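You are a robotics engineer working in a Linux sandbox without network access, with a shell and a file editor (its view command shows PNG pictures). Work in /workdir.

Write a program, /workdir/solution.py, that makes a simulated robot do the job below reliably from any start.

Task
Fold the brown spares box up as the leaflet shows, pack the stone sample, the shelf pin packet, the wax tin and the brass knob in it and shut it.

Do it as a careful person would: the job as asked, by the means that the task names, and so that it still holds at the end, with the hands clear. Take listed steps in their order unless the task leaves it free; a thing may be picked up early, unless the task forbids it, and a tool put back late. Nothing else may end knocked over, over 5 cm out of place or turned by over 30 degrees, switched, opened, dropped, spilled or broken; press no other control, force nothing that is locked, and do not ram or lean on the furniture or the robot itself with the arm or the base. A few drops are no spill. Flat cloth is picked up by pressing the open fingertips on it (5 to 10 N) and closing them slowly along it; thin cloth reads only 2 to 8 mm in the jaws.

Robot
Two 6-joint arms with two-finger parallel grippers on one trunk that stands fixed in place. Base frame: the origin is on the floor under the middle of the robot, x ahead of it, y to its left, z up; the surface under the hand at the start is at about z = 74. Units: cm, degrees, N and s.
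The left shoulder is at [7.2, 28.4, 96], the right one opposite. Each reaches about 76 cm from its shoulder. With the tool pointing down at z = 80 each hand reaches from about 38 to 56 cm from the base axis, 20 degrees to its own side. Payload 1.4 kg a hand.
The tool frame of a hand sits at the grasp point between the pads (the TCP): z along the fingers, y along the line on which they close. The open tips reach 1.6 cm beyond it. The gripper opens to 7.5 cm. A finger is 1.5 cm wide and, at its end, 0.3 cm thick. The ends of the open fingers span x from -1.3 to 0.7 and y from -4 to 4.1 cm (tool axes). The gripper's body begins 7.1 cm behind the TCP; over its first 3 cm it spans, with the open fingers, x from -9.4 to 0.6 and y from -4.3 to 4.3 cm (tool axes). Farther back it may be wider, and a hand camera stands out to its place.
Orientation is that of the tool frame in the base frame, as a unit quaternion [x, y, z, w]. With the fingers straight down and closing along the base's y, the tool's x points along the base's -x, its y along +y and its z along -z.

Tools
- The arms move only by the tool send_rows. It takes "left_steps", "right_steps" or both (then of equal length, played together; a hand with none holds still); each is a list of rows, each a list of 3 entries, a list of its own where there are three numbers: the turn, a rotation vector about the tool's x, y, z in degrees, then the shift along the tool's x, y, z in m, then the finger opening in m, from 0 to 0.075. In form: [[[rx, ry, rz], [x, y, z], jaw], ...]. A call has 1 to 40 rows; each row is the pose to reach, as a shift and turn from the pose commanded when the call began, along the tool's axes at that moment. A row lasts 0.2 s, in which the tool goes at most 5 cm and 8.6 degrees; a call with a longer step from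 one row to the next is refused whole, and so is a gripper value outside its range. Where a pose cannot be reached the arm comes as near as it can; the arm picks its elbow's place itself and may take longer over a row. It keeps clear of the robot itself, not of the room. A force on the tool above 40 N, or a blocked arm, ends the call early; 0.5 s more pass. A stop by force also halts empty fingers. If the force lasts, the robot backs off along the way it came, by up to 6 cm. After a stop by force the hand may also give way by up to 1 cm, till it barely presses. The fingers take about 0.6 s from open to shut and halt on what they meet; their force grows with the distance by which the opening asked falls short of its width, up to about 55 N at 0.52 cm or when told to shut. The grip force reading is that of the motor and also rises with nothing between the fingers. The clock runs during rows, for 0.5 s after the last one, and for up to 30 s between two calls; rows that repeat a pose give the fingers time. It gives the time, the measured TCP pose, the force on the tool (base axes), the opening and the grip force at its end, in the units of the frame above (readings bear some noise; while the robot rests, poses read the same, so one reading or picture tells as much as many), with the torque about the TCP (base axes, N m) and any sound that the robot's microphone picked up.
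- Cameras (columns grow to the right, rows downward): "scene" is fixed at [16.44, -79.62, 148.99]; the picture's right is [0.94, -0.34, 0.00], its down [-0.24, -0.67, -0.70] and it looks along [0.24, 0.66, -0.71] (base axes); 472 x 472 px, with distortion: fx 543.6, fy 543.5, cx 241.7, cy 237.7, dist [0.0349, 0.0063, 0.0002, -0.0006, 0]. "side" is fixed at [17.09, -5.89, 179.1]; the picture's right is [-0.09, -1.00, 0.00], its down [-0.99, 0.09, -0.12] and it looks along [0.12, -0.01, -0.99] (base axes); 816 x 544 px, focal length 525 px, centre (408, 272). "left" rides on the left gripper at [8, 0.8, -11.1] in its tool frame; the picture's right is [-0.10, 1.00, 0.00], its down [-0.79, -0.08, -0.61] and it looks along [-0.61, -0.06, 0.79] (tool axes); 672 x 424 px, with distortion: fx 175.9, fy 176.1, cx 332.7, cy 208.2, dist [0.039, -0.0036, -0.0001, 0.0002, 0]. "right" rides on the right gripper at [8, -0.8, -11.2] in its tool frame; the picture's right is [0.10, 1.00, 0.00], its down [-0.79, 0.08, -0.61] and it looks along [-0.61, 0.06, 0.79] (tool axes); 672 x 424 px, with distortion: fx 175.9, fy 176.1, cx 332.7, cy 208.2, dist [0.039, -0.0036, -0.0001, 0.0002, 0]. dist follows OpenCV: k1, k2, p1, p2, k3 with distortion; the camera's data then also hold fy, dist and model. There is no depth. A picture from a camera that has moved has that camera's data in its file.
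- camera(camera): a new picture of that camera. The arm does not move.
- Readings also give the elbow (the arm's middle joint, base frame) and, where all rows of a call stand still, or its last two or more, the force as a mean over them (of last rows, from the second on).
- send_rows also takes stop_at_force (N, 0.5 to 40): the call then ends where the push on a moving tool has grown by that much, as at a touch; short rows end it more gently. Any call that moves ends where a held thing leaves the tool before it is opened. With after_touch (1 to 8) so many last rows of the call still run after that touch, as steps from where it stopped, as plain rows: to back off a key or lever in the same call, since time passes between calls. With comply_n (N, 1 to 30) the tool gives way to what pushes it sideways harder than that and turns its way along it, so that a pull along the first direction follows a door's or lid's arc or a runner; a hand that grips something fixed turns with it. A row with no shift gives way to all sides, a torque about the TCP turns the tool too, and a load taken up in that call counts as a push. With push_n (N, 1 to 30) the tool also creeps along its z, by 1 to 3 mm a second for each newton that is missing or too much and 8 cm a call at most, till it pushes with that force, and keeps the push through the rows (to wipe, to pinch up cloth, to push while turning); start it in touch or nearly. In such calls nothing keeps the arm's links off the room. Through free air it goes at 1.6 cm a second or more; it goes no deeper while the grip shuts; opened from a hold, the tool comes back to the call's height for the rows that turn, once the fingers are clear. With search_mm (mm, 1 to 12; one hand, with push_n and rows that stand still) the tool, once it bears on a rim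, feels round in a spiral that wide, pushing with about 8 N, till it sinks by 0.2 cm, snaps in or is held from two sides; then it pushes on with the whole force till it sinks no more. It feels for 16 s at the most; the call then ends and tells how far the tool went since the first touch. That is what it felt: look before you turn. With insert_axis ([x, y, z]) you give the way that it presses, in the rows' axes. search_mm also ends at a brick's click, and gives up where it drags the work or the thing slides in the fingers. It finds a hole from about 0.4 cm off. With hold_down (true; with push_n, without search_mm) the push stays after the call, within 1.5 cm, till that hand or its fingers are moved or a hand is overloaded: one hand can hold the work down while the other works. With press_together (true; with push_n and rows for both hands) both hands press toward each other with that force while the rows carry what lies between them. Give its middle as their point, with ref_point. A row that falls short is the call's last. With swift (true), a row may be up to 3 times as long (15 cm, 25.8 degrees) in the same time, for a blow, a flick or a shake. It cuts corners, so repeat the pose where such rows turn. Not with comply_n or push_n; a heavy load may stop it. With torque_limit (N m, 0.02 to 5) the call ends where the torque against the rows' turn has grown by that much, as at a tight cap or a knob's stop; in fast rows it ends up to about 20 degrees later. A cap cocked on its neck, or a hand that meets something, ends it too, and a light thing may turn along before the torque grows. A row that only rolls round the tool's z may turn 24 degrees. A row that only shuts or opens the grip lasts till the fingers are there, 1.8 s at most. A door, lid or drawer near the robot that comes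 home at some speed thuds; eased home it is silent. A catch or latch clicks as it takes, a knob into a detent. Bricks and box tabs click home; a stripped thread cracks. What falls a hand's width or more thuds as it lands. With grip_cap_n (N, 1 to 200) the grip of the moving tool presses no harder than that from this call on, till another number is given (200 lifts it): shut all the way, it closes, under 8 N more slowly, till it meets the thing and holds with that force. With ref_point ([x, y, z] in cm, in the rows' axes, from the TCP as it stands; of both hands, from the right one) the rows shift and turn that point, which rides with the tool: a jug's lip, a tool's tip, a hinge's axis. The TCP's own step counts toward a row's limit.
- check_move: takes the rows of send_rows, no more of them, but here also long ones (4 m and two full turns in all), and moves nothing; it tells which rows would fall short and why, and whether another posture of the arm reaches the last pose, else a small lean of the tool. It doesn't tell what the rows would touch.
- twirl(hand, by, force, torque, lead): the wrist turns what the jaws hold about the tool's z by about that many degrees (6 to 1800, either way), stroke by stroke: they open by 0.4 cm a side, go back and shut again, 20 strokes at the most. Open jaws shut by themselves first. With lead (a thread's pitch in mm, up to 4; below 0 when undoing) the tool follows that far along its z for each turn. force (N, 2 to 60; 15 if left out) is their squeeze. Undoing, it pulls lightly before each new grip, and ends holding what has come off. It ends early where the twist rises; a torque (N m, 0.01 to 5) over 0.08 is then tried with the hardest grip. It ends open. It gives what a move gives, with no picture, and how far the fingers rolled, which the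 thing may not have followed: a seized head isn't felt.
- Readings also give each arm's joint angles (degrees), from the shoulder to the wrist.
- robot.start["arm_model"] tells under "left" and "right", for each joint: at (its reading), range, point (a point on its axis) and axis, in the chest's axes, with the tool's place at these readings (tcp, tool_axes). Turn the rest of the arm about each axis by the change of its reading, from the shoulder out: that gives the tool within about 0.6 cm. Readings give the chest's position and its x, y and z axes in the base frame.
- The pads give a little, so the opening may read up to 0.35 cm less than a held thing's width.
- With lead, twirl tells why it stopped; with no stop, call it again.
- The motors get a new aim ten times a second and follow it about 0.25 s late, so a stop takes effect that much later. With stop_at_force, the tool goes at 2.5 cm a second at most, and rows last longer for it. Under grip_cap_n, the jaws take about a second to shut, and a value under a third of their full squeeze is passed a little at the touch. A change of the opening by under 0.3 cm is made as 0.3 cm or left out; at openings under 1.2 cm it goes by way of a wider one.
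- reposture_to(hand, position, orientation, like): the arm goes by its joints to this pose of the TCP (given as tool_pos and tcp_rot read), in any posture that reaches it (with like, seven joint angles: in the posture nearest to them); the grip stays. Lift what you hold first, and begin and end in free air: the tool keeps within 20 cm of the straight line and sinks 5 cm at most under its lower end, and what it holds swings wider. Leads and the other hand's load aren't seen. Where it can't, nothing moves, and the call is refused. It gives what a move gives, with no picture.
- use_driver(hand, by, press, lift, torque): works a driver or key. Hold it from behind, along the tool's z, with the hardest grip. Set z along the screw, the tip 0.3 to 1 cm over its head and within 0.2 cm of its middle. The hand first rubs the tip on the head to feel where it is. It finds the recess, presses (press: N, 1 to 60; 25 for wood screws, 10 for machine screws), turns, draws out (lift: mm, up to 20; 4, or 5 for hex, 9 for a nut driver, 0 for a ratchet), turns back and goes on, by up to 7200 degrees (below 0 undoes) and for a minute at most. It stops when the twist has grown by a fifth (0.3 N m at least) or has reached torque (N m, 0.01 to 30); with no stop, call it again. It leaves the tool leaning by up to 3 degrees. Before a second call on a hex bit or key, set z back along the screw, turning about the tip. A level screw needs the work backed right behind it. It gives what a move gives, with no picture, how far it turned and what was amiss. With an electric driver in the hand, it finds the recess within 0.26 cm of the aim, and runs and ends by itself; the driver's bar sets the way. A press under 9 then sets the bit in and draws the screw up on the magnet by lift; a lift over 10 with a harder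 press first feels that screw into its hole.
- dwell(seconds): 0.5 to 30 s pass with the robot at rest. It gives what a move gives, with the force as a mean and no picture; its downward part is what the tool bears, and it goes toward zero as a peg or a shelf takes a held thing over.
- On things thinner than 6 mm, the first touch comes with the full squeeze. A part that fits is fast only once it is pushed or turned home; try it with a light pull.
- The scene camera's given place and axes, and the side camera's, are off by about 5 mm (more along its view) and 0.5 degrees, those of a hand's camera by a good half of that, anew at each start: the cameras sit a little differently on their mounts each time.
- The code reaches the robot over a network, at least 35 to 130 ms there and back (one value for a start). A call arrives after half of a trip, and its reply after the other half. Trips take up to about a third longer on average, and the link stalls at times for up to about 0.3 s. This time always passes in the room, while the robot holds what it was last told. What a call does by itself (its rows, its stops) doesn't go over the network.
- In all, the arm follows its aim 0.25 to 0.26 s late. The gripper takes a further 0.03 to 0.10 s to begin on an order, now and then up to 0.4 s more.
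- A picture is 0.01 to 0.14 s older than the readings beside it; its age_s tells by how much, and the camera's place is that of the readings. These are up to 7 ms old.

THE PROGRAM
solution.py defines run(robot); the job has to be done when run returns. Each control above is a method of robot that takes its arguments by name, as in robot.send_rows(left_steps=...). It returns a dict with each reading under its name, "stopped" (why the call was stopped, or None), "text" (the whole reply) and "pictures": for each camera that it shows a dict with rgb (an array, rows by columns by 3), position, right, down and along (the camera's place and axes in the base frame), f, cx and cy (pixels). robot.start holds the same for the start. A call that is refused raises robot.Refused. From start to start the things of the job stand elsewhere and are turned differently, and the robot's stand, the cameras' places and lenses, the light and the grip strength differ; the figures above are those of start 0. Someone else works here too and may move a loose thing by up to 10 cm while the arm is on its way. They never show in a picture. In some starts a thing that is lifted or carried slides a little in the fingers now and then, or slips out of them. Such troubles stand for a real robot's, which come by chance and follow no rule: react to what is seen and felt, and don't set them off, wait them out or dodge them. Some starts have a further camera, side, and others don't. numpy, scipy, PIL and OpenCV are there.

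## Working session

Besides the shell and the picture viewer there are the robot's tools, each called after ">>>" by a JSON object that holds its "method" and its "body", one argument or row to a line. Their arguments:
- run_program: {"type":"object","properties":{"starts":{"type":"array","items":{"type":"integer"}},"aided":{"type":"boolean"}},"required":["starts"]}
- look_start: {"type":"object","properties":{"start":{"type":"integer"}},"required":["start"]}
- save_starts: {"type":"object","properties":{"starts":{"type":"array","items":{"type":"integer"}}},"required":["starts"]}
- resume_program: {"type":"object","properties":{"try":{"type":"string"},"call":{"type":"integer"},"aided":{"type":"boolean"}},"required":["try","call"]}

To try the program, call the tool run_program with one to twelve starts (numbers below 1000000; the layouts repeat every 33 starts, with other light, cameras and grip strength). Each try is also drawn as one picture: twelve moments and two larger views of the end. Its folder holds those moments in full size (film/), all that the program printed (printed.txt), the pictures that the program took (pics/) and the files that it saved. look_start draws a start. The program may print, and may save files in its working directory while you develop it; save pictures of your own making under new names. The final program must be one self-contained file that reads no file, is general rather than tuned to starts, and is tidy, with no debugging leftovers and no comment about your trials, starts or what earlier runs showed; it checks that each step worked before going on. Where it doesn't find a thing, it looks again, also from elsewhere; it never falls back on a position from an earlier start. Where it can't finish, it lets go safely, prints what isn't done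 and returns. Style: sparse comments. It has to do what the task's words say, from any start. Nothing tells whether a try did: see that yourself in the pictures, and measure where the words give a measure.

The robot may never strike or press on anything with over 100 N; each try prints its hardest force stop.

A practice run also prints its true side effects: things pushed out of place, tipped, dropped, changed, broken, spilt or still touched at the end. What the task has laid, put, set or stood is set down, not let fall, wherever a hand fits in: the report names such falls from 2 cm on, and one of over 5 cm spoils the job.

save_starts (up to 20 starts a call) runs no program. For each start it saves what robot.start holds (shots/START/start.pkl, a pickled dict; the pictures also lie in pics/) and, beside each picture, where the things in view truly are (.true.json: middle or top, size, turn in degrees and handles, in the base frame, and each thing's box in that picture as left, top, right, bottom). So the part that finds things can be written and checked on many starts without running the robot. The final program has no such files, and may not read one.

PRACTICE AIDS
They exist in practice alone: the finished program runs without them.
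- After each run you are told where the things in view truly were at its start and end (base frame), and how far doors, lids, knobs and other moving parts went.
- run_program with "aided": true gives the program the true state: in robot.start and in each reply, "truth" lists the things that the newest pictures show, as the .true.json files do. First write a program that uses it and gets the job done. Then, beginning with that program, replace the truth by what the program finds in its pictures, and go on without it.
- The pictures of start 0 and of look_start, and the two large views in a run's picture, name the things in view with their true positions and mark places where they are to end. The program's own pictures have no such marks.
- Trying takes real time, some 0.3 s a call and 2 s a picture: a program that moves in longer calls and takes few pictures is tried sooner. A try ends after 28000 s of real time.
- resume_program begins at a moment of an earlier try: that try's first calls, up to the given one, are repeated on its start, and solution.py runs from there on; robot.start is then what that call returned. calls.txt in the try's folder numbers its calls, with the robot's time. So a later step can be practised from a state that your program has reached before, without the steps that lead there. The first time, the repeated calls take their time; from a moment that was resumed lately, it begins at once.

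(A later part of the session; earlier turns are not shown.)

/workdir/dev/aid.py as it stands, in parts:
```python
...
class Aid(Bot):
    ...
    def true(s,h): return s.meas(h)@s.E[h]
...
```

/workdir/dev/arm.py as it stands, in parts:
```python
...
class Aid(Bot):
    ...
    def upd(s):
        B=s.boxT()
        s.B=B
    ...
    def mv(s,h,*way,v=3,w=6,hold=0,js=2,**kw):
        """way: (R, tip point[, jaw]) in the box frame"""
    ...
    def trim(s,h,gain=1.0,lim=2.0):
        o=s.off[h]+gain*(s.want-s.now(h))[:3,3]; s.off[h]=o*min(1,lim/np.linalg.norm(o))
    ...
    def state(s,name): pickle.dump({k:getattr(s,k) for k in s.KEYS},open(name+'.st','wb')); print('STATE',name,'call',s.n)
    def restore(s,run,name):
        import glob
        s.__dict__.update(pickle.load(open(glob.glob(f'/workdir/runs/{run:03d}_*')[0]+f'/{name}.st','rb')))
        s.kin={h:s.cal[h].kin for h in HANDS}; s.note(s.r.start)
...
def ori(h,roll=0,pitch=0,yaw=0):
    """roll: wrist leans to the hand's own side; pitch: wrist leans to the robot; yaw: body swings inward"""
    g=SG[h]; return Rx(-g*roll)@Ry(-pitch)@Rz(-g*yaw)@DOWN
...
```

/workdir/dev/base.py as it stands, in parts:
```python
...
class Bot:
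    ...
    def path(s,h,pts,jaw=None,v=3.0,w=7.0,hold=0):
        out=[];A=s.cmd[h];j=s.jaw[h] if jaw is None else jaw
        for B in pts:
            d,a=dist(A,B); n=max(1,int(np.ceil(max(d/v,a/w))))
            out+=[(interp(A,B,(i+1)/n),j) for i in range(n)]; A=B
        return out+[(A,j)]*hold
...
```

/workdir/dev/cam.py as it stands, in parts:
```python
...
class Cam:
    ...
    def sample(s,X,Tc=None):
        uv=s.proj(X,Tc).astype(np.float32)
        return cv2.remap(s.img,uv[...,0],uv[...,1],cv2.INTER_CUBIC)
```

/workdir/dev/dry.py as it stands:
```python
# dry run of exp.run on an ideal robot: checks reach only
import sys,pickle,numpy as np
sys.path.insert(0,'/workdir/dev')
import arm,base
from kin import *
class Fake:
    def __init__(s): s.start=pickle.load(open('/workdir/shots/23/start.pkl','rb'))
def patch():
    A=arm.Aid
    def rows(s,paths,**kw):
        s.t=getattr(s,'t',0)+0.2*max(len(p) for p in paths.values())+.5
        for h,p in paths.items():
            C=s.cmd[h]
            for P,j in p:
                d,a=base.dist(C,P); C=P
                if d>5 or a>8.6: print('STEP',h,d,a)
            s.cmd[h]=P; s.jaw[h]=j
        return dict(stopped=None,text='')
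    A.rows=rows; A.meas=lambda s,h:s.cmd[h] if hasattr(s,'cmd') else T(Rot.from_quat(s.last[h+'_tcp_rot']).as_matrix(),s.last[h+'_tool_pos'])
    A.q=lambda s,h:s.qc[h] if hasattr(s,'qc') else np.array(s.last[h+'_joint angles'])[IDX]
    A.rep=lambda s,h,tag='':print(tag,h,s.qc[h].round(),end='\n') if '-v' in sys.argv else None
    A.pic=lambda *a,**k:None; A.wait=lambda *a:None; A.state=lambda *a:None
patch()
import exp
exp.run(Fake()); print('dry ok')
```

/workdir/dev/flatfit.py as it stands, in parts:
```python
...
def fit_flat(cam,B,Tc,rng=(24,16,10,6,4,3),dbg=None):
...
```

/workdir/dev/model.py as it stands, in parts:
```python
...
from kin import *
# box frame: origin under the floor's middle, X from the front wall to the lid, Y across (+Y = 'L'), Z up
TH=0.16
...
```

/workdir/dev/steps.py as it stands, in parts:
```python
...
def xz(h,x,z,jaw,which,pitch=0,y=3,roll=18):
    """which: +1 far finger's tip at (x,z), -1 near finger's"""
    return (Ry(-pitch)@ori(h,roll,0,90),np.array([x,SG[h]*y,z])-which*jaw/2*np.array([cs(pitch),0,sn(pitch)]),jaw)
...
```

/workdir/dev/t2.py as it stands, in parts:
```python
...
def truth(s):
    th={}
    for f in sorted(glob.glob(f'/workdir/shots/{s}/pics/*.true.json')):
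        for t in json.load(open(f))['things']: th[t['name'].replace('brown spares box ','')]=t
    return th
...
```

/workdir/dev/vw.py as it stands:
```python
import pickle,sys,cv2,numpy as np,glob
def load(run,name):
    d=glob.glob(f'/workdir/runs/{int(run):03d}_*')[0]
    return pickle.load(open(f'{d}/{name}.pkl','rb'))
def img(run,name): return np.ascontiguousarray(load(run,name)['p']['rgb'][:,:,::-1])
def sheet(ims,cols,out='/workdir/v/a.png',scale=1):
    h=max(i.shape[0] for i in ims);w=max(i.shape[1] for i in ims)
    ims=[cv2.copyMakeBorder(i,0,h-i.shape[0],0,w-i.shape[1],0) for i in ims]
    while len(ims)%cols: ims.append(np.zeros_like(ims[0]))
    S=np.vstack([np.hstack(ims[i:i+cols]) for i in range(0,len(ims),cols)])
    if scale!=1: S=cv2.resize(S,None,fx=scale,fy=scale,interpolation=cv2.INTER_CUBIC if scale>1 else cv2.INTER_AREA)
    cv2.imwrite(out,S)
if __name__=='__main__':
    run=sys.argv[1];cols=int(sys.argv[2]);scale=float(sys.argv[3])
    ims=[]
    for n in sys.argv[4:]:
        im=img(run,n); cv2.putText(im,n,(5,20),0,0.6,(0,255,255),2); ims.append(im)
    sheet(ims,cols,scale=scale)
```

```bash
cd /workdir; for r in 025 026 027 028 029; do echo == $r; cut -c1-170 runs/${r}_*/printed.txt | grep -v "^\[\]" | sed 's/LS:8[0-9] //;s/RS:8[0-9] //' | head -34; done
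```

```text
== 025
held r [  0.1 -10.    2.2] e [-0.   0.1  0.3] 0.1 [-1 -3  8] [40.4, 2.7] -95 0 | LFE:86 LBE:84 FW:28 WT:9 IW:68 RFE:87 RBE:84
behind l [-10.3   3.3   1.3] e [-0.4  0.3 -0. ] 7.4 [0 0 1] [40.5, 2.8] -95 0 | LFE:86 FW:28 WT:9 IW:68 RFE:87
NEAR left [-6.47  3.    3.09] 2.4
NEAR left [-5.84  3.    3.48] 2.4
NEAR left [-5.16  3.    3.78] 2.3
NEAR left [-4.45  3.    3.98] 2.4
NEAR left [-3.72  3.    4.09] 2.3
raised l [-4.6  2.9  4.1] e [-0.8 -0.   0. ] 7.4 [-5  1  1] [40.5, 2.8] -95 0 | LFE:88 FW:74 WT:9 IW:68 RFE:88
j7.4 p35 l [-5.2  3.3  5.5] e [-0.7  0.4 -0.8] 7.4 [ 0 -1 -2] [40.5, 2.8] -96 0 | LFE:87 FW:68 WT:9 IW:68 RFE:88
j4.6 p35 l [-6.2  3.1  5.1] e [-0.4  0.2 -0.4] 5.5 [-1 -2 -1] [40.8, 2.8] -97 1 | LFE:86 FW:62 IW:101 RFE:88
j4.4 p18 l [-5.2  2.8  4.9] e [-0.  -0.2  0.2] 5.2 [-3  0  0] [40.8, 2.8] -97 3 | LFE:88 FW:76 IW:108 RS:90 RFE:89
STOP stopped in row 3 (left hand): the held thing left the tool; the commanded pose is now the measured one
ABORT []
== 026
held r [  0.1 -10.    2.3] e [-0.1  0.1  0.3] 0.1 [-3 -3 10] [40.3, 2.7] -95 0 | LFE:86 LBE:84 FW:28 WT:9 IW:68 RFE:87 RBE:84
behind l [-10.    3.1   1.2] e [-0.1  0.1 -0.1] 7.4 [-1  0  2] [40.4, 2.8] -95 0 | LFE:86 FW:28 WT:9 IW:68 RFE:87
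NEAR left [-6.47  3.    3.09] 2.4
NEAR left [-5.84  3.    3.48] 2.4
NEAR left [-5.16  3.    3.78] 2.3
NEAR left [-4.45  3.    3.98] 2.4
NEAR left [-3.72  3.    4.09] 2.3
raised l [-4.7  2.9  4.1] e [-0.9  0.1  0. ] 7.4 [-5  1  1] [40.4, 2.8] -95 0 | LFE:88 FW:73 WT:9 IW:68 RFE:88
j7.4 p35 l [-5.   3.4  5.6] e [-0.5  0.4 -0.7] 7.4 [ 0 -1 -2] [40.5, 2.8] -95 0 | LFE:88 FW:71 WT:9 IW:68 RFE:88
j4.6 p35 l [-6.2  3.2  5.2] e [-0.4  0.3 -0.4] 5.6 [-2  1  1] [40.8, 2.8] -96 1 | LFE:86 FW:62 IW:99 RFE:88
j4.4 p18 l [-5.3  2.9  4.8] e [-0.1 -0.1  0.1] 5.2 [-3  0  0] [40.8, 2.8] -96 2 | LFE:88 FW:75 IW:108 RS:90 RFE:89
NEAR left [-4.11  2.65  4.25] 2.5
STOP stopped in row 3 (left hand): the held thing left the tool; the commanded pose is now the measured one
j4.2 p4 l [-4.7  2.9  4.1] e [ 0.4 -0.1  0.4] 4.4 [-5  2  1] [40.8, 2.8] -96 0 | LFE:90 FW:90 WT:9 IW:104 RFE:90
NEAR left [-4.34  2.68  3.65] 2.2
NEAR left [-4.58  2.72  3.06] 2.2
j3.5 p0 l [-5.1  2.7  3.2] e [ 0.3 -0.2  0.4] 3.5 [-4  2  2] [40.8, 2.8] -97 0 | LFE:90 FW:90 WT:13 IW:118 RFE:90
j2.7 p0 l [-5.6  2.7  2.4] e [ 0.2 -0.3  0.2] 2.6 [-1  0  6] [40.9, 2.8] -97 0 | LFE:90 FW:90 WT:20 IW:128 RFE:90
STOP stopped in row 3 (left hand): the held thing left the tool; the commanded pose is now the measured one
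j1.6 p0 l [-6.1  2.7  1.8] e [ 0.1 -0.3  0. ] 1.5 [ 2 -1  3] [40.9, 2.8] -97 0 | LFE:90 FW:90 WT:38 IW:128 RFE:90
j0.8 p0 l [-6.5  2.8  1.6] e [ 0.3 -0.3  0. ] 0.9 [ 2 -1  4] [41.0, 2.7] -97 0 | LFE:90 FW:90 WT:49 IW:127 RFE:90
pinch l [-6.5  2.8  1.6] e [ 0.2 -0.2  0. ] 0.6 [-3  1  1] [41.0, 2.7] -97 0 | LFE:90 FW:90 WT:53 IW:126 RFE:90
STATE pinched call 132
open l [-6.3  2.7  1.5] e [ 0.4 -0.3 -0.1] 3.0 [ 4 -1 -1] [40.9, 2.8] -97 0 | LFE:90 FW:89 WT:38 IW:118 RFE:90
free l [-6.4  2.8  8.9] e [ 0.3 -0.2 -0.1] 3.0 [ 1  0 -2] [40.9, 2.9] -97 0 | LFE:86 FW:51 WT:25 IW:72 RFE:87
end r [  0.  -10.3   9.6] e [0.2 0.2 0.6] 4.0 [ 0  1 -1] [40.9, 2.9] -97 0 | LFE:86 FW:51 WT:25 IW:72 RFE:87
STATE rolled call 136
== 027
held r [  0.1 -10.1   2.4] e [-0.   0.2  0.4] 0.1 [ 3 -1 12] [40.4, 2.9] -91 0 | LFE:82 LBE:83 FW:23 WT:86 RFE:82 RBE:83
behind l [-10.1   3.3   1.2] e [-0.2  0.3 -0.1] 7.4 [-1 -1  1] [40.4, 2.9] -91 0 | LFE:82 FW:23 WT:86 RFE:82
NEAR left [-6.47  3.    3.09] 2.5
NEAR left [-5.84  3.    3.48] 2.5
NEAR left [-5.16  3.    3.78] 2.4
NEAR left [-4.45  3.    3.98] 2.5
NEAR left [-3.72  3.    4.09] 2.4
raised l [-4.8  3.1  4.1] e [-1.   0.1 -0. ] 7.5 [-6  2  1] [40.5, 2.9] -91 0 | LS:79 LFE:90 FW:71 WT:82 RFE:88
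j7.4 p35 l [-4.8  3.4  5.6] e [-0.5  0.4 -0.9] 7.5 [ 0 -1 -2] [40.5, 2.9] -91 0 | LS:79 LFE:92 FW:73 WT:80 RFE:88
j7.4 p35 l [-3.8  3.1  6.7] e [0.5 0.1 0.2] 7.5 [-2  2 -2] [40.5, 2.9] -91 4 | LFE:109 FW:87 WT:75 RS:91 RFE:90
j4.6 p35 l [-5.3  2.8  5.7] e [ 0.4 -0.   0.2] 4.6 [-1  1  0] [40.7, 3.0] -92 1 | LFE:100 FW:86 WT:76 RFE:89
j4.4 p18 l [-4.7  2.7  5.2] e [ 0.6 -0.3  0.5] 4.3 [-3  2  1] [40.8, 3.0] -92 1 | LFE:104 FW:90 WT:86 IW:3 RFE:90
NEAR left [-5.08  2.77  3.74] 2.5
j4.2 p4 l [-4.8  2.7  4. ] e [ 0.3 -0.3  0.2] 4.3 [-2  2  2] [40.8, 3.0] -92 1 | LS:90 LFE:92 FW:90 WT:98 IW:13 RS:90 RFE:90
j3.5 p0 l [-5.2  2.8  2.9] e [ 0.2 -0.2  0.1] 3.5 [-1 -1  3] [40.8, 3.0] -92 1 | LS:90 LFE:91 FW:90 WT:102 IW:30 RS:90 RFE:90
j2.7 p0 l [-5.7  2.7  2.2] e [ 0.  -0.3 -0. ] 2.8 [1 0 4] [40.8, 3.0] -92 1 | LS:90 LFE:90 FW:90 WT:103 IW:45 RS:90 RFE:90
STOP stopped in row 3 (left hand): the held thing left the tool; the commanded pose is now the measured one
j1.6 p0 l [-6.2  2.8  1.8] e [ 0.  -0.2 -0. ] 1.6 [ 3 -1  0] [40.8, 3.0] -92 1 | LFE:90 FW:89 WT:92 IW:73 RFE:90
j0.8 p0 l [-6.4  2.9  1.6] e [ 0.2 -0.1 -0. ] 1.1 [ 2 -1  3] [40.7, 3.0] -92 0 | LFE:90 FW:89 WT:79 IW:93 RFE:90
pinch l [-6.6  2.9  1.6] e [ 0.1 -0.1 -0. ] 0.6 [ 2 -3  2] [40.7, 3.0] -92 0 | LFE:90 FW:90 WT:74 IW:106 RFE:90
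STATE pinched call 139
open l [-6.9  2.9  1.6] e [-0.2 -0.1  0. ] 3.0 [-2  2  1] [40.7, 3.0] -92 1 | LFE:90 FW:90 WT:74 IW:105 RFE:90
free l [-6.6  2.8  9. ] e [ 0.1 -0.2 -0. ] 3.0 [ 0  0 -2] [40.7, 3.0] -92 1 | LFE:90 FW:90 WT:74 IW:105 RFE:90
end r [  0.1 -10.3   9.5] e [0.1 0.3 0.5] 4.0 [ 0  1 -1] [40.7, 3.0] -92 0 | LFE:90 FW:90 WT:74 IW:105 RFE:90
STATE rolled call 143
== 028
behind l [-14.7   3.3   2.3] e [-0.1  0.3 -0. ] 7.4 [-2  2  1] [39.4, 2.8] -90 0 | LFE:85 FW:24 RFE:85
up l [-2.9  3.   7.8] e [-0.4  0.   0.1] 7.4 [-5  2  1] [39.5, 2.8] -90 0 | LFE:89 FW:88 WT:5 IW:4 RFE:89
pinch l [-6.7  3.2  7.5] e [-0.1  0.2 -0.1] 0.1 [ 1 -3  1] [39.7, 2.9] -91 0 | LFE:89 FW:86 RFE:89
100 15 l [-5.8  3.3  7.4] e [-0.3  0.3  0.3] 0.1 [-4  2  4] [39.7, 2.9] -91 0 | LFE:91 FW:91 WT:8 IW:7 RFE:91
100 30 l [-5.4  3.3  7.2] e [-0.4  0.3  0.4] 0.1 [-3  3  4] [39.7, 2.9] -91 0 | LFE:98 FW:91 WT:16 IW:14 RFE:98
80 32 l [-7.   3.2  7.1] e [-0.4  0.2  0.3] 0.1 [ 4 -2  3] [39.7, 2.9] -91 0 | LFE:87 FW:74 WT:33 IW:15 RFE:88
55 36 l [-8.7  3.3  6.2] e [-0.3  0.3  0.3] 0.1 [1 0 2] [39.7, 2.9] -91 0 | LFE:86 FW:52 WT:58 IW:15 RFE:87
30 40 l [-9.9  3.3  4.6] e [-0.3  0.3  0.3] 0.1 [0 0 3] [39.7, 2.9] -91 0 | LFE:86 FW:30 WT:84 IW:15 RFE:87
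4 42 l [-10.4   3.2   3. ] e [-0.2  0.2  0.8] 0.1 [ 0  1 11] [39.7, 2.9] -91 0 | LFE:86 FW:12 WT:105 IW:14 RFE:87
fold l [-10.5   3.2   3. ] e [-0.3  0.2  0.8] 0.1 [-1  1  9] [39.7, 3.0] -91 0 | LFE:86 FW:12 WT:105 IW:14 RFE:87
free l [-10.4   2.4   9.7] e [ 0.3 -0.2 -0. ] 3.0 [-2  0 -2] [39.7, 3.0] -91 0 | LFE:86 FW:26 WT:59 IW:3 RFE:87
STATE pre call 101
behind l [-10.    3.1   1.4] e [-0.1  0.1  0.1] 7.4 [1 1 2] [39.7, 3.0] -91 0 | LFE:86 FW:26 WT:59 IW:3 RFE:87
raised l [-4.3  3.   4.2] e [-0.6  0.   0.1] 7.4 [-5  1  2] [39.7, 3.0] -91 0 | LFE:88 FW:77 WT:59 IW:3 RFE:88
j7.4 p35 l [-4.9  3.4  5.7] e [-0.6  0.4 -0.9] 7.4 [ 1 -1 -2] [39.7, 3.0] -91 0 | LFE:87 FW:72 WT:59 IW:3 RFE:87
j7.4 p35 l [-3.9  3.1  6.7] e [0.3 0.1 0.1] 7.4 [-2  0 -3] [39.7, 3.0] -91 3 | LFE:92 FW:88 WT:59 IW:3 RFE:89
j4.6 p35 l [-6.5  3.2  5.2] e [-0.4  0.3 -0.3] 5.7 [-3  3  4] [40.2, 2.9] -93 1 | LFE:86 FW:58 WT:89 IW:10 RFE:87
j4.4 p18 l [-5.   3.3  5.1] e [0.2 0.3 0.4] 5.7 [-4  2  0] [40.2, 2.9] -93 2 | LFE:102 FW:75 WT:88 IW:11 RFE:95
NEAR left [-4.25  2.14  4.24] 2.3
j4.2 p4 l [-4.5  3.3  4.3] e [0.6 0.2 0.6] 5.6 [-3  5  7] [40.2, 2.8] -93 2 | LFE:93 FW:84 WT:67 IW:36 RFE:107
NEAR left [-4.6   2.13  3.54] 2.1
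NEAR left [-4.94  2.01  2.85] 2.1
j3.5 p0 l [-4.7  3.4  3.4] e [0.6 0.4 0.6] 5.0 [-2  5 15] [40.2, 2.8] -93 0 | LFE:90 FW:88 IW:108 RFE:104
NEAR left [-5.38  1.86  2.31] 2.1
NEAR left [-5.81  1.72  1.78] 2.0
j2.7 p0 l [-5.   3.1  2.4] e [0.7 0.1 0.2] 4.8 [ 0  6 22] [40.2, 2.8] -93 0 | LFE:89 FW:86 IW:112 RFE:99
NEAR left [-6.18  1.7   1.6 ] 2.3
j1.6 p0 l [-5.2  3.1  2. ] e [1.1 0.1 0.2] 4.7 [ 3  7 19] [40.2, 2.8] -93 0 | LFE:89 FW:84 IW:117 RS:90 RFE:94
j0.8 p0 l [-5.2  3.2  1.8] e [ 1.2 -0.1  0.2] 4.6 [ 4  4 13] [40.0, 2.7] -92 0 | LFE:89 FW:84 WT:5 IW:118 RS:91 RFE:93
pinch l [-5.9  2.7  1.6] e [ 0.8 -0.3 -0. ] 4.4 [ 6  3 10] [39.4, 2.5] -90 0 | LS:90 LFE:89 FW:84 WT:6 IW:120 RS:91 RFE:92
STATE pinched call 116
open l [-5.8  2.6  2. ] e [ 0.9 -0.4  0.4] 4.1 [1 0 0] [39.4, 2.5] -90 2 | LS:90 LFE:89 FW:86 WT:3 IW:126 RS:90 RFE:89
STOP stopped in row 3 (left hand): the held thing left the tool; the commanded pose is now the measured one
free l [-6.7  3.   9.1] e [-0.   0.   0.1] 3.2 [ 1 -1 -2] [39.4, 3.5] -90 0 | LFE:86 FW:47 WT:31 IW:71 RFE:87
== 029
grip l [ 2.  10.2  2.6] e [ 0.1 -0.   0. ] 0.1 [-1 -1  1] [40.6, 3.0] -93 1 | FW:90 WT:74 IW:105
ABORT ["left hand out of reach, approached as far as the arm can: row 9 (row 9: the arm would meet the robot's body; short by 0.7 cm and 1.0 degrees)"]
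```

```bash
cd /workdir; ls runs/027_*/ runs/010_*/ | tr '\n' ' '; python3 - <<'E'
import sys; sys.path.insert(0,'dev')
from arm import *
from vw import *
import glob
# rectified view of the blank's front part from calibration pictures
st=pickle.load(open(glob.glob('runs/011_*')[0]+'/cal.st','rb'))
fs=sorted(glob.glob('runs/010_*/*.pkl'))
best=[]
for f in fs:
    d=pickle.load(open(f,'rb'))
    if not isinstance(d,dict) or d.get('cam') not in ('left','right'): continue
    c=Cam(d['p']); t=d['truth']['brown spares box']; B=T(Rz(t['yaw']+90),[*t['centre'][:2],74.0])
    p=(inv(B)@c.T)[:3,3]; best.append((np.linalg.norm(p-[-12,0,0]),f,d,B))
best.sort(key=lambda x:x[0]); ims=[]
for _,f,d,B in best[:6]:
    c=Cam(d['p']); Tc,n,sd=fit_flat(c,B,c.T); print(f,_,n,sd)
    if n<60: continue
    Y,X=np.meshgrid(np.arange(12,-12,-.04),np.arange(-3,-20,-.04)); P=np.stack([X,Y,0*X+.16],-1)@B[:3,:3].T+B[:3,3]
    ims.append(np.ascontiguousarray(c.sample(P,Tc)[:,:,::-1]))
sheet(ims[:4],2)
E
```

```text
runs/010_start23/: calls.txt cl0.pkl cl1.pkl cl10.pkl cl11.pkl cl12.pkl cl13.pkl cl14.pkl cl15.pkl cl16.pkl cl17.pkl cl18.pkl cl19.pkl cl2.pkl cl20.pkl cl21.pkl cl22.pkl cl23.pkl cl24.pkl cl25.pkl cl3.pkl cl4.pkl cl5.pkl cl6.pkl cl7.pkl cl8.pkl cl9.pkl cr0.pkl cr1.pkl cr10.pkl cr11.pkl cr12.pkl cr13.pkl cr14.pkl cr15.pkl cr16.pkl cr17.pkl cr18.pkl cr19.pkl cr2.pkl cr20.pkl cr21.pkl cr22.pkl cr23.pkl cr24.pkl cr25.pkl cr3.pkl cr4.pkl cr5.pkl cr6.pkl cr7.pkl cr8.pkl cr9.pkl film film.png g1.pkl g1s.pkl g2.pkl g3.pkl g3s.pkl g4.pkl g5.pkl g6.pkl log.pkl pics printed.txt solution.py  runs/027_start23/: calls.txt f3.pkl f4.pkl f5.pkl film film.png pics pinched.st printed.txt rolled.st solution.py runs/010_start23/cr7.pkl 17.769383309097588 104 0.27387549011641743
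runs/010_start23/cl13.pkl 18.688267219433015 134 0.18935804707861462
runs/010_start23/cl22.pkl 19.126465751233017 104 0.16915295728907645
runs/010_start23/cl24.pkl 20.465004346136304 106 0.22636172317928174
runs/010_start23/cl19.pkl 21.34909421266122 79 0.22298322550342167
runs/010_start23/cr23.pkl 22.448401352739328 92 0.21477935274778673
```

View /workdir/v/a.png

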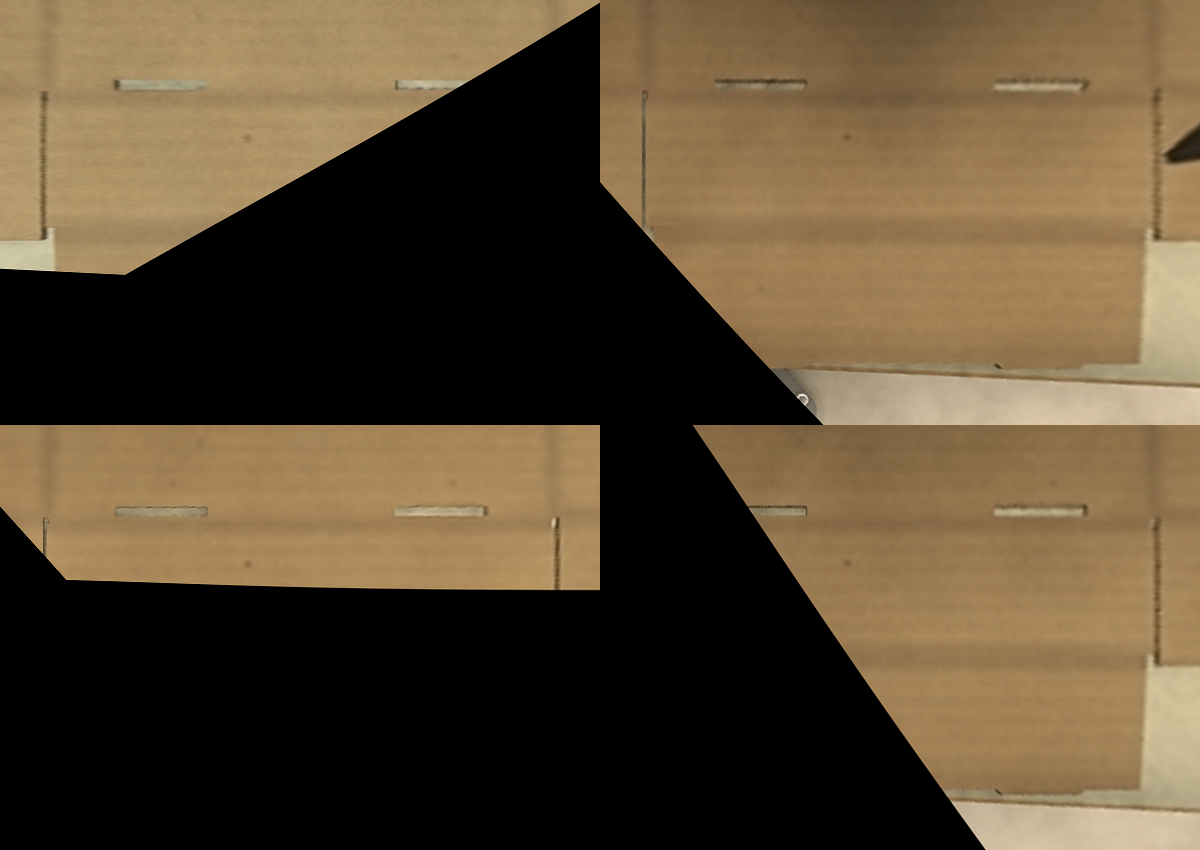

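```bash
cd /workdir; cat > dev/exp.py <<'E'
from steps import *
import sys
def run(robot):
    b=Aid(robot); b.restore(27,'rolled'); b.hide=('LBE','RBE','LS','RS')
    if 'dry' in sys.argv[0]: b.upd=lambda:0
    for h in HANDS: b.off[h]=np.zeros(3)
    b.upd(); h='left'
    def rep(t): b.rep(h,t); print('   ',[b.truth[n]['now'] for n in ('front wall','wall top','inner wall')],b.truth['inner wall']['centre'])
    b.mv('right',(ori('right'),(-4,-20,16)))
    b.mv(h,(ori(h,25,-20,0),(-1,3,9),5),(ori(h,35,0,90),(-3,5,7),7.4),hold=1); b.pic(h,'a1')
    b.mv(h,(ori(h,30,-10,130),(-2,1,6.5),7.4),hold=1); b.pic(h,'a2'); print([k for k in b.last])
    R=ori(h,0,0,0)
    b.mv(h,(R,(-6.6,3,9),3),(R,(-6.6,3,6.2),3),hold=1); b.trim(h)
    for z in (5.6,5.2,4.8,4.4): b.mv(h,(R,(-6.6,3,z),3),v=.5,hold=2); rep(f'press {z}')
    b.mv(h,(R,(-6.6,3,9),3),hold=1); rep('off'); b.off[h]*=0; b.state('pressed')
    f=lambda z,j,y=5.6:xz(h,-6.65,z,j,0,0,y,18)
    b.mv(h,f(9,3),f(.7,3),hold=1); b.mv(h,f(.7,0),hold=4,grip_cap_n=200); rep('squeeze low'); b.mv(h,f(.7,3),hold=2); rep('open')
    b.mv(h,f(.7,3,0),hold=1); b.mv(h,f(.7,0,0),hold=4); rep('squeeze mid'); b.mv(h,f(.7,3,0),hold=2); rep('open')
    b.mv(h,f(9,3,0)); rep('free')
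E
python3 dev/dry.py | grep -E "UNREACH|PLATFORM|NEAR|TABLE|STEP|Error|dry" | head
```

```text
dry ok
```

>>> {"method": "resume_program", "body": {
  "try": "027_start23",
  "call": 143,
  "aided": true
}}

```text
start 23: the program ran to its end; ended at 339 s after 18 calls; force stops 0; side effects: none; picture: runs/037_start23/film.png
truly, at the start (base frame, cm): brown spares box middle [39.1, 3.3, 74.1], turned -87.0 degrees; stone sample middle [30.2, 27.3, 74.9], turned 141.0 degrees; brown spares box inside top [39.2, 3.3, 74.2], turned -87.0 degrees; shelf pin packet middle [42.7, 30.9, 74.9], turned -20.0 degrees; wax tin middle [51.6, -18.9, 74.9], turned -76.0 degrees; brass knob middle [42.5, -22.5, 75.0], turned 91.0 degrees; brown spares box left side middle [38.5, 16.0, 74.1], turned to 0.0 degrees (shut 90.0, open 0.0); brown spares box left front ear middle [28.9, 15.5, 74.1], turned to -0.0 degrees (shut 90.0, open 0.0); brown spares box left back ear middle [48.0, 16.4, 74.1], turned to 0.0 degrees (shut 90.0, open 0.0); brown spares box front wall middle [29.5, 2.9, 74.1], turned to -0.0 degrees (shut 90.0, open 0.0); brown spares box wall top middle [26.7, 2.7, 74.1], turned to -0.0 degrees (shut 90.0, open 0.0); brown spares box back wall middle [48.7, 3.7, 74.1], turned to -0.0 degrees (shut 90.0, open 0.0); brown spares box inner wall middle [23.9, 2.6, 74.1], turned to -0.0 degrees (shut 90.0, open 0.0); brown spares box left lid wing middle [57.7, 15.9, 74.1], turned to 0.0 degrees (shut 90.0, open 0.0); brown spares box lid middle [57.9, 4.1, 74.1], turned to 0.0 degrees (shut 90.0, open 0.0); brown spares box right side middle [39.7, -9.4, 74.1], turned to 0.0 degrees (shut 90.0, open 0.0)
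truly, at the end (base frame, cm): brown spares box middle [40.7, 3.0, 74.1], turned -92.0 degrees; stone sample middle [30.2, 27.3, 74.9], turned 141.0 degrees; brown spares box inside top [40.8, 3.0, 74.2], turned -92.0 degrees; shelf pin packet middle [42.7, 30.9, 74.9], turned -20.0 degrees; wax tin middle [51.6, -18.9, 74.9], turned -76.0 degrees; brass knob middle [42.5, -22.5, 75.0], turned 91.0 degrees; brown spares box wall top middle [33.9, 3.3, 79.4], turned to 73.8 degrees (shut 90.0, open 0.0); brown spares box inner wall middle [34.2, 3.3, 76.9], turned to 104.8 degrees (shut 90.0, open 0.0); brown spares box front wall middle [33.7, 3.3, 76.7], turned to 89.6 degrees (shut 90.0, open 0.0); brown spares box left front ear middle [34.2, 10.5, 76.7], turned to 89.6 degrees (shut 90.0, open 0.0); brown spares box left side middle [41.1, 13.1, 76.7], turned to 88.7 degrees (shut 90.0, open 0.0); brown spares box right side middle [40.3, -7.2, 76.7], turned to 88.7 degrees (shut 90.0, open 0.0); brown spares box left back ear middle [48.0, 10.1, 76.7], turned to 82.5 degrees (shut 90.0, open 0.0); brown spares box right back ear middle [47.4, -4.7, 76.7], turned to 82.5 degrees (shut 90.0, open 0.0); brown spares box back wall middle [50.2, 2.6, 74.1], turned to -0.0 degrees (shut 90.0, open 0.0); brown spares box lid middle [59.4, 2.3, 74.1], turned to 0.0 degrees (shut 90.0, open 0.0)
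truly, parts that move: brown spares box left side turns from 90 (shut) to 0 (open) degrees: 0 at the start, 0 to 88.8 on the way, 88.7 at the end; brown spares box left front ear turns from 90 (shut) to 0 (open) degrees: -0 at the start, -0 to 89.6 on the way, 89.6 at the end; brown spares box left back ear turns from 90 (shut) to 0 (open) degrees: 0 at the start, 0 to 82.7 on the way, 82.5 at the end; brown spares box front wall turns from 90 (shut) to 0 (open) degrees: -0 at the start, -0 to 89.8 on the way, 89.6 at the end; brown spares box wall top turns from 90 (shut) to 0 (open) degrees: -0 at the start, -0 to 75.3 on the way, 73.8 at the end; brown spares box back wall turns from 90 (shut) to 0 (open) degrees: -0 at the start, -0.5 to -0 on the way, -0 at the end; brown spares box inner wall turns from 90 (shut) to 0 (open) degrees: -0 at the start, -0 to 106.2 on the way, 104.8 at the end; brown spares box left lid wing turns from 90 (shut) to 0 (open) degrees: 0 at the start, 0 to 0 on the way, 0 at the end
['stopped', 'text', 't', 'left_tool_pos', 'left_tcp_rot', 'left_force', 'left_wrist_torque', 'left_gripper_width', 'left_grip_force', 'left_joint angles', 'left_elbow', 'right_tool_pos', 'right_tcp_rot', 'right_force', 'right_wrist_torque', 'right_gripper_width', 'right_grip_force', 'right_joint angles', 'right_elbow', "left joints allow a turn about the tool's z of", 'chest position', 'chest axes', 'truth', 'pictures']
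press 5.6 l [-6.6  2.9  5.6] e [ 0.  -0.1  0. ] 3.0 [-1  1  1] [40.7, 3.0] -92 0 | LFE:90 FW:90 WT:74 IW:105 RFE:90
    [89.6, 73.6, 105.2] [34.2, 3.2, 76.9]
press 5.2 l [-6.6  2.9  5.4] e [ 0.  -0.1  0.2] 3.0 [2 0 7] [40.7, 3.0] -92 0 | LFE:90 FW:90 WT:74 IW:105 RFE:90
    [89.6, 73.8, 105.0] [34.2, 3.2, 76.9]
press 4.8 l [-6.6  2.9  5.4] e [-0.  -0.1  0.6] 3.0 [ 2 -2 16] [40.7, 3.0] -92 0 | LFE:90 FW:90 WT:74 IW:105 RFE:90
    [89.6, 74.1, 104.7] [34.2, 3.2, 76.9]
press 4.4 l [-6.7  3.   5.3] e [-0.1 -0.   0.9] 3.0 [ 3 -1 22] [40.7, 3.0] -92 0 | LFE:90 FW:90 WT:74 IW:104 RFE:90
    [89.5, 74.3, 104.4] [34.2, 3.2, 76.9]
off l [-6.8  3.   9.1] e [-0.2 -0.   0.1] 3.0 [ 1  0 -2] [40.7, 3.0] -92 0 | LFE:90 FW:90 WT:74 IW:105 RFE:90
    [89.6, 73.7, 105.1] [34.2, 3.2, 76.9]
STATE pressed call 154
squeeze low l [-6.6  5.5  0.6] e [ 0.  -0.1 -0.1] 0.6 [ 1 -2  1] [40.7, 3.0] -92 0 | LFE:90 FW:90 WT:75 IW:105 RFE:90
    [89.7, 75.3, 105.1] [34.1, 3.3, 76.9]
open l [-6.7  5.5  0.6] e [-0.1 -0.1 -0.1] 3.0 [2 0 0] [40.6, 3.0] -92 0 | LFE:90 FW:90 WT:74 IW:105 RFE:90
    [89.6, 73.8, 104.8] [34.2, 3.2, 76.9]
squeeze mid l [-6.7  0.1  0.7] e [-0.   0.1  0. ] 0.6 [0 1 2] [40.7, 3.0] -92 0 | LFE:90 FW:90 WT:74 IW:106 RFE:90
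    [89.8, 74.2, 106.2] [34.2, 3.3, 76.9]
open l [-6.7  0.1  0.7] e [-0.1  0.1  0. ] 3.0 [0 1 1] [40.7, 3.0] -92 0 | LFE:90 FW:90 WT:74 IW:105 RFE:90
    [89.6, 73.8, 104.8] [34.2, 3.3, 76.9]
free l [-6.5 -0.1  8.9] e [ 0.2 -0.1 -0.1] 3.0 [ 0  0 -2] [40.7, 3.0] -92 0 | LFE:90 FW:90 WT:74 IW:105 RFE:90
    [89.6, 73.8, 104.8] [34.2, 3.3, 76.9]
```

```bash
cd /workdir; python3 dev/vw.py 37 2 1 a1 a2
```

```text
(no output)
```

View /workdir/v/a.png

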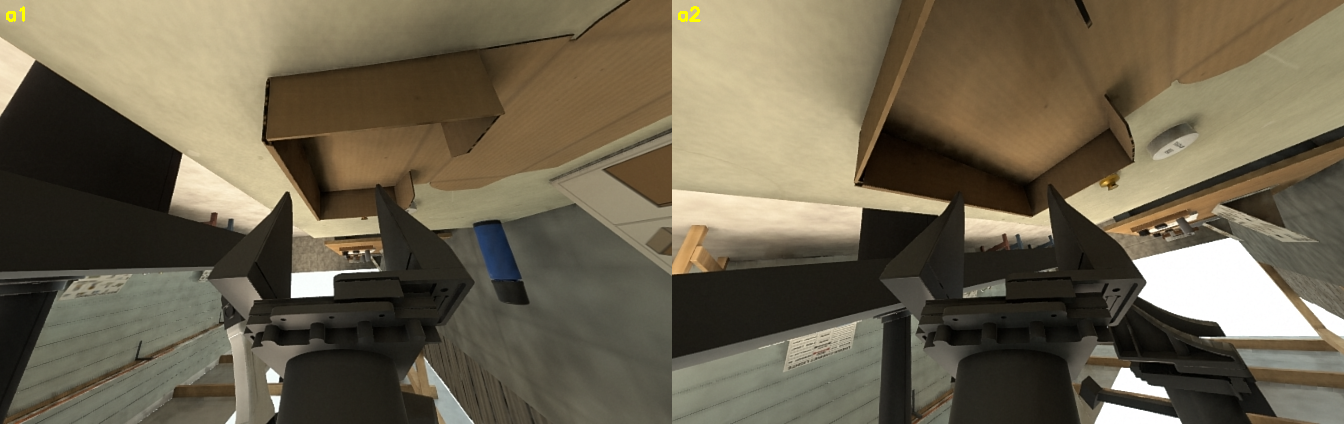

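```bash
cd /workdir; python3 - <<'E'
import pickle,json,glob
d=pickle.load(open('runs/037_start23/a2.pkl','rb'))
for n in ('front wall','wall top','inner wall','left front ear','left side'): print(d['truth'][n])
for f in glob.glob('shots/23/pics/*side*.true.json')+glob.glob('shots/23/pics/*right*.true.json'):
    for t in json.load(open(f)) if isinstance(json.load(open(f)),list) else json.load(open(f)).get('things',[]):
        if any(k in t['name'] for k in ('front wall','wall top','inner wall')): print(t)
E
python3 - <<'E'
import pickle,json,glob,numpy as np
acc={}
for k in range(33):
    T={}
    for f in glob.glob(f'/workdir/shots/{k}/pics/*.true.json'):
        j=json.load(open(f)); j=j if isinstance(j,list) else j.get('things',j.get('truth'))
        for t in j: T[t['name']]=t
    B=T['brown spares box']; a=np.radians(B['yaw']+90)
    for n,t in T.items():
        if 'now' in t:
            d=np.array(t['centre'][:2])-B['centre'][:2]; acc.setdefault(n,[]).append((np.linalg.norm(d),d@[np.cos(a),np.sin(a)]))
for n,v in acc.items(): v=np.array(v); print(n,len(v),v.mean(0).round(3),v.std(0).round(3))
E
```

```text
{'name': 'brown spares box front wall', 'centre': [33.7, 3.3, 76.7], 'moves': 'turns', 'axis': [0.04, 1.0, 0.0], 'pivot': [33.7, 3.3, 74.1], 'now': 89.6, 'shut_open': [90.0, 0.0]}
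{'name': 'brown spares box wall top', 'centre': [33.9, 3.3, 79.4], 'moves': 'turns', 'axis': [0.04, 1.0, 0.0], 'pivot': [33.7, 3.3, 79.3], 'now': 73.6, 'shut_open': [90.0, 0.0]}
{'name': 'brown spares box inner wall', 'centre': [34.2, 3.2, 76.9], 'handles': [[34.3, 3.2, 75.1]], 'moves': 'turns', 'axis': [0.04, 1.0, 0.0], 'pivot': [34.2, 3.2, 79.4], 'now': 105.2, 'shut_open': [90.0, 0.0]}
{'name': 'brown spares box left front ear', 'centre': [34.2, 10.5, 76.7], 'handles': [[34.1, 8.2, 75.7]], 'moves': 'turns', 'axis': [0.0, 0.02, 1.0], 'pivot': [34.4, 13.4, 76.7], 'now': 89.6, 'shut_open': [90.0, 0.0]}
{'name': 'brown spares box left side', 'centre': [41.1, 13.2, 76.7], 'moves': 'turns', 'axis': [1.0, -0.04, 0.0], 'pivot': [41.1, 13.1, 74.1], 'now': 88.6, 'shut_open': [90.0, 0.0]}
{'name': 'brown spares box front wall', 'centre': [29.5, 2.9, 74.1], 'moves': 'turns', 'axis': [-0.04, 1.0, 0.0], 'pivot': [32.2, 3.0, 74.1], 'now': -0.0, 'shut_open': [90.0, 0.0], 'box': [310, 321, 418, 380]}
{'name': 'brown spares box wall top', 'centre': [26.7, 2.7, 74.1], 'moves': 'turns', 'axis': [-0.04, 1.0, 0.0], 'pivot': [27.0, 2.8, 74.1], 'now': -0.0, 'shut_open': [90.0, 0.0], 'box': [311, 347, 409, 381]}
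{'name': 'brown spares box inner wall', 'centre': [23.9, 2.6, 74.1], 'handles': [[22.1, 2.5, 74.1]], 'moves': 'turns', 'axis': [-0.04, 1.0, 0.0], 'pivot': [26.5, 2.7, 74.1], 'now': -0.0, 'shut_open': [90.0, 0.0], 'box': [304, 349, 408, 407]}
{'name': 'brown spares box front wall', 'centre': [29.5, 2.9, 74.1], 'moves': 'turns', 'axis': [-0.04, 1.0, 0.0], 'pivot': [32.2, 3.0, 74.1], 'now': -0.0, 'shut_open': [90.0, 0.0], 'box': [486, 140, 598, 169]}
{'name': 'brown spares box wall top', 'centre': [26.7, 2.7, 74.1], 'moves': 'turns', 'axis': [-0.04, 1.0, 0.0], 'pivot': [27.0, 2.8, 74.1], 'now': -0.0, 'shut_open': [90.0, 0.0], 'box': [503, 139, 598, 146]}
{'name': 'brown spares box inner wall', 'centre': [23.9, 2.6, 74.1], 'handles': [[22.1, 2.5, 74.1]], 'moves': 'turns', 'axis': [-0.04, 1.0, 0.0], 'pivot': [26.5, 2.7, 74.1], 'now': -0.0, 'shut_open': [90.0, 0.0], 'box': [504, 108, 622, 143]}
brown spares box right side 32 [12.714 -0.014] [0.036 0.079]
brown spares box left back ear 27 [15.849  9.519] [0.035 0.068]
brown spares box left side 31 [1.2713e+01 1.0000e-02] [0.033 0.074]
brown spares box right front ear 31 [15.939 -9.66 ] [0.041 0.088]
brown spares box right back ear 24 [15.832  9.485] [0.042 0.064]
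brown spares box back wall 31 [9.571 9.571] [0.042 0.042]
brown spares box left lid wing 10 [22.422 19.106] [0.043 0.064]
brown spares box left front ear 30 [15.948 -9.642] [0.037 0.075]
brown spares box lid 7 [18.744 18.744] [0.034 0.034]
brown spares box front wall 32 [ 9.578 -9.578] [0.047 0.047]
brown spares box inner wall 28 [ 15.211 -15.211] [0.037 0.037]
brown spares box wall top 30 [ 12.412 -12.412] [0.039 0.039]
brown spares box right lid wing 7 [22.432 19.084] [0.034 0.067]
brown spares box lid flap 1 [27.543 27.543] [0. 0.]
```

```bash
cd /workdir; cat > dev/exp.py <<'E'
from steps import *
import sys
def run(robot):
    b=Aid(robot); b.restore(37,'pressed'); b.hide=('LBE','RBE','LS','RS','FW','WT','IW','LFE','RFE')
    if 'dry' in sys.argv[0]: b.upd=lambda:0
    for h in HANDS: b.off[h]=np.zeros(3)
    b.upd(); h='left'; o='right'
    def rep(t,h=h): b.rep(h,t+' '+str([b.truth[n]['now'] for n in ('front wall','wall top','inner wall')]))
    f=lambda z,j,p=0,y=5.6:xz(h,-6.65,z,j,0,p,y,30)
    b.mv(h,f(9,3),f(2.5,3),hold=1); b.mv(h,f(2.5,0),hold=6,grip_cap_n=6); rep('light')
    b.mv(h,f(.8,0),v=.3,hold=2); rep('drag down')
    Q=ori(o,35,0,90)
    b.mv(o,(Q,(-6.6,-12,12),0),(Q,(-6.6,-5,7),0),hold=1); b.trim(o); b.mv(o,(Q,(-6.6,-5,4.3),0),v=.5,hold=2); rep('press',o)
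    for p in (6,-6): b.mv(h,f(.8,0,p),hold=3); rep(f'pitch {p}')
    b.mv(h,f(.8,0),hold=4,grip_cap_n=25); rep('25')
    for j in (.8,1.2,3): b.mv(h,f(.8,j),hold=3); rep(f'jaw {j}')
    g=lambda x:xz(h,x,.8,5,1,-12,5.6,30)
    b.mv(h,g(-5)); 
    for x in (-6.3,-7,-7.7): b.mv(h,g(x),v=.4,hold=1); rep(f'foot {x}')
    b.mv(h,g(-5),f(9,5)); b.mv(o,(Q,(-6.6,-5,9),0)); rep('free')
E
python3 dev/dry.py | grep -E "UNREACH|PLATFORM|NEAR|TABLE|STEP|Error|dry" | head
```

```text
NEAR left [-7.18  5.6   3.88] 2.1
NEAR left [-6.92  5.6   6.44] 2.5
NEAR right [-6.94 -5.19  8.97] 2.0
dry ok
```

>>> {"method": "resume_program", "body": {
  "try": "037_start23",
  "call": 154,
  "aided": true
}}

```text
start 23: the program ran to its end; ended at 342 s after 6 calls; force stops 1, the hardest at 41 N; side effects: spares front is still touched; spares roll is still touched; spares inner is still touched; picture: runs/038_start23/film.png
truly, at the start (base frame, cm): brown spares box middle [39.1, 3.3, 74.1], turned -87.0 degrees; stone sample middle [30.2, 27.3, 74.9], turned 141.0 degrees; brown spares box inside top [39.2, 3.3, 74.2], turned -87.0 degrees; shelf pin packet middle [42.7, 30.9, 74.9], turned -20.0 degrees; wax tin middle [51.6, -18.9, 74.9], turned -76.0 degrees; brass knob middle [42.5, -22.5, 75.0], turned 91.0 degrees; brown spares box left side middle [38.5, 16.0, 74.1], turned to 0.0 degrees (shut 90.0, open 0.0); brown spares box left front ear middle [28.9, 15.5, 74.1], turned to -0.0 degrees (shut 90.0, open 0.0); brown spares box left back ear middle [48.0, 16.4, 74.1], turned to 0.0 degrees (shut 90.0, open 0.0); brown spares box front wall middle [29.5, 2.9, 74.1], turned to -0.0 degrees (shut 90.0, open 0.0); brown spares box wall top middle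 [26.7, 2.7, 74.1], turned to -0.0 degrees (shut 90.0, open 0.0); brown spares box back wall middle [48.7, 3.7, 74.1], turned to -0.0 degrees (shut 90.0, open 0.0); brown spares box inner wall middle [23.9, 2.6, 74.1], turned to -0.0 degrees (shut 90.0, open 0.0); brown spares box left lid wing middle [57.7, 15.9, 74.1], turned to 0.0 degrees (shut 90.0, open 0.0); brown spares box lid middle [57.9, 4.1, 74.1], turned to 0.0 degrees (shut 90.0, open 0.0); brown spares box right side middle [39.7, -9.4, 74.1], turned to 0.0 degrees (shut 90.0, open 0.0)
truly, at the end (base frame, cm): brown spares box middle [40.6, 3.0, 74.1], turned -92.0 degrees; stone sample middle [30.2, 27.3, 74.9], turned 141.0 degrees; brown spares box inside top [40.8, 3.0, 74.2], turned -92.0 degrees; shelf pin packet middle [42.7, 30.9, 74.9], turned -20.0 degrees; wax tin middle [51.6, -18.9, 74.9], turned -76.0 degrees; brass knob middle [42.5, -22.5, 75.0], turned 91.0 degrees; brown spares box left front ear middle [34.2, 10.5, 76.7], turned to 90.6 degrees (shut 90.0, open 0.0); brown spares box right front ear middle [33.7, -4.0, 76.7], turned to 90.6 degrees (shut 90.0, open 0.0); brown spares box front wall middle [33.7, 3.3, 76.7], turned to 90.4 degrees (shut 90.0, open 0.0); brown spares box inner wall middle [34.2, 3.2, 76.9], turned to 105.6 degrees (shut 90.0, open 0.0); brown spares box wall top middle [33.9, 3.3, 79.4], turned to 73.3 degrees (shut 90.0, open 0.0); brown spares box left side middle [41.0, 13.2, 76.7], turned to 88.7 degrees (shut 90.0, open 0.0); brown spares box right side middle [40.3, -7.1, 76.7], turned to 88.7 degrees (shut 90.0, open 0.0); brown spares box left back ear middle [48.0, 10.1, 76.7], turned to 82.7 degrees (shut 90.0, open 0.0); brown spares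 box right back ear middle [47.4, -4.7, 76.7], turned to 82.6 degrees (shut 90.0, open 0.0); brown spares box back wall middle [50.2, 2.6, 74.1], turned to -0.0 degrees (shut 90.0, open 0.0)
truly, parts that move: brown spares box left side turns from 90 (shut) to 0 (open) degrees: 0 at the start, 0 to 88.7 on the way, 88.7 at the end; brown spares box left front ear turns from 90 (shut) to 0 (open) degrees: -0 at the start, -0 to 90.6 on the way, 90.6 at the end; brown spares box left back ear turns from 90 (shut) to 0 (open) degrees: 0 at the start, 0 to 82.7 on the way, 82.7 at the end; brown spares box front wall turns from 90 (shut) to 0 (open) degrees: -0 at the start, -0 to 90.4 on the way, 90.4 at the end; brown spares box wall top turns from 90 (shut) to 0 (open) degrees: -0 at the start, -0 to 74.3 on the way, 73.3 at the end; brown spares box back wall turns from 90 (shut) to 0 (open) degrees: -0 at the start, -0.4 to -0 on the way, -0 at the end; brown spares box inner wall turns from 90 (shut) to 0 (open) degrees: -0 at the start, -0 to 105.6 on the way, 105.6 at the end; brown spares box left lid wing turns from 90 (shut) to 0 (open) degrees: 0 at the start, 0 to 0 on the way, 0 at the end
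light [89.7, 74.3, 104.6] l [-6.6  5.6  2.5] e [ 0. -0. -0.] 0.7 [-1  0  1] [40.7, 3.0] -92 0 | 
drag down [89.7, 74.3, 104.6] l [-6.7  5.3  1. ] e [-0.1 -0.3  0.2] 0.7 [-2  0  9] [40.6, 3.0] -92 0 | 
>> stops so far: 1, the hardest at 41 N
STOP stopped in row 9 (right hand): the force on the tool passed its limit at 41 N (the readings are from after the stop); the commanded pose is now the measured one
ABORT []
```

```bash
cd /workdir; sed -i "s/Q=ori(o,35,0,90)/Q=ori(o,40,0,0)/; s/(-6.6,-5,/(-6.6,-8,/g; s/y=5.6:xz/y=6.5:xz/; s/-12,5.6,30/-12,6.5,30/" dev/exp.py; python3 dev/dry.py | grep -E "UNREACH|PLATFORM|NEAR|TABLE|STEP|Error|dry" | head
```

```text
dry ok
```

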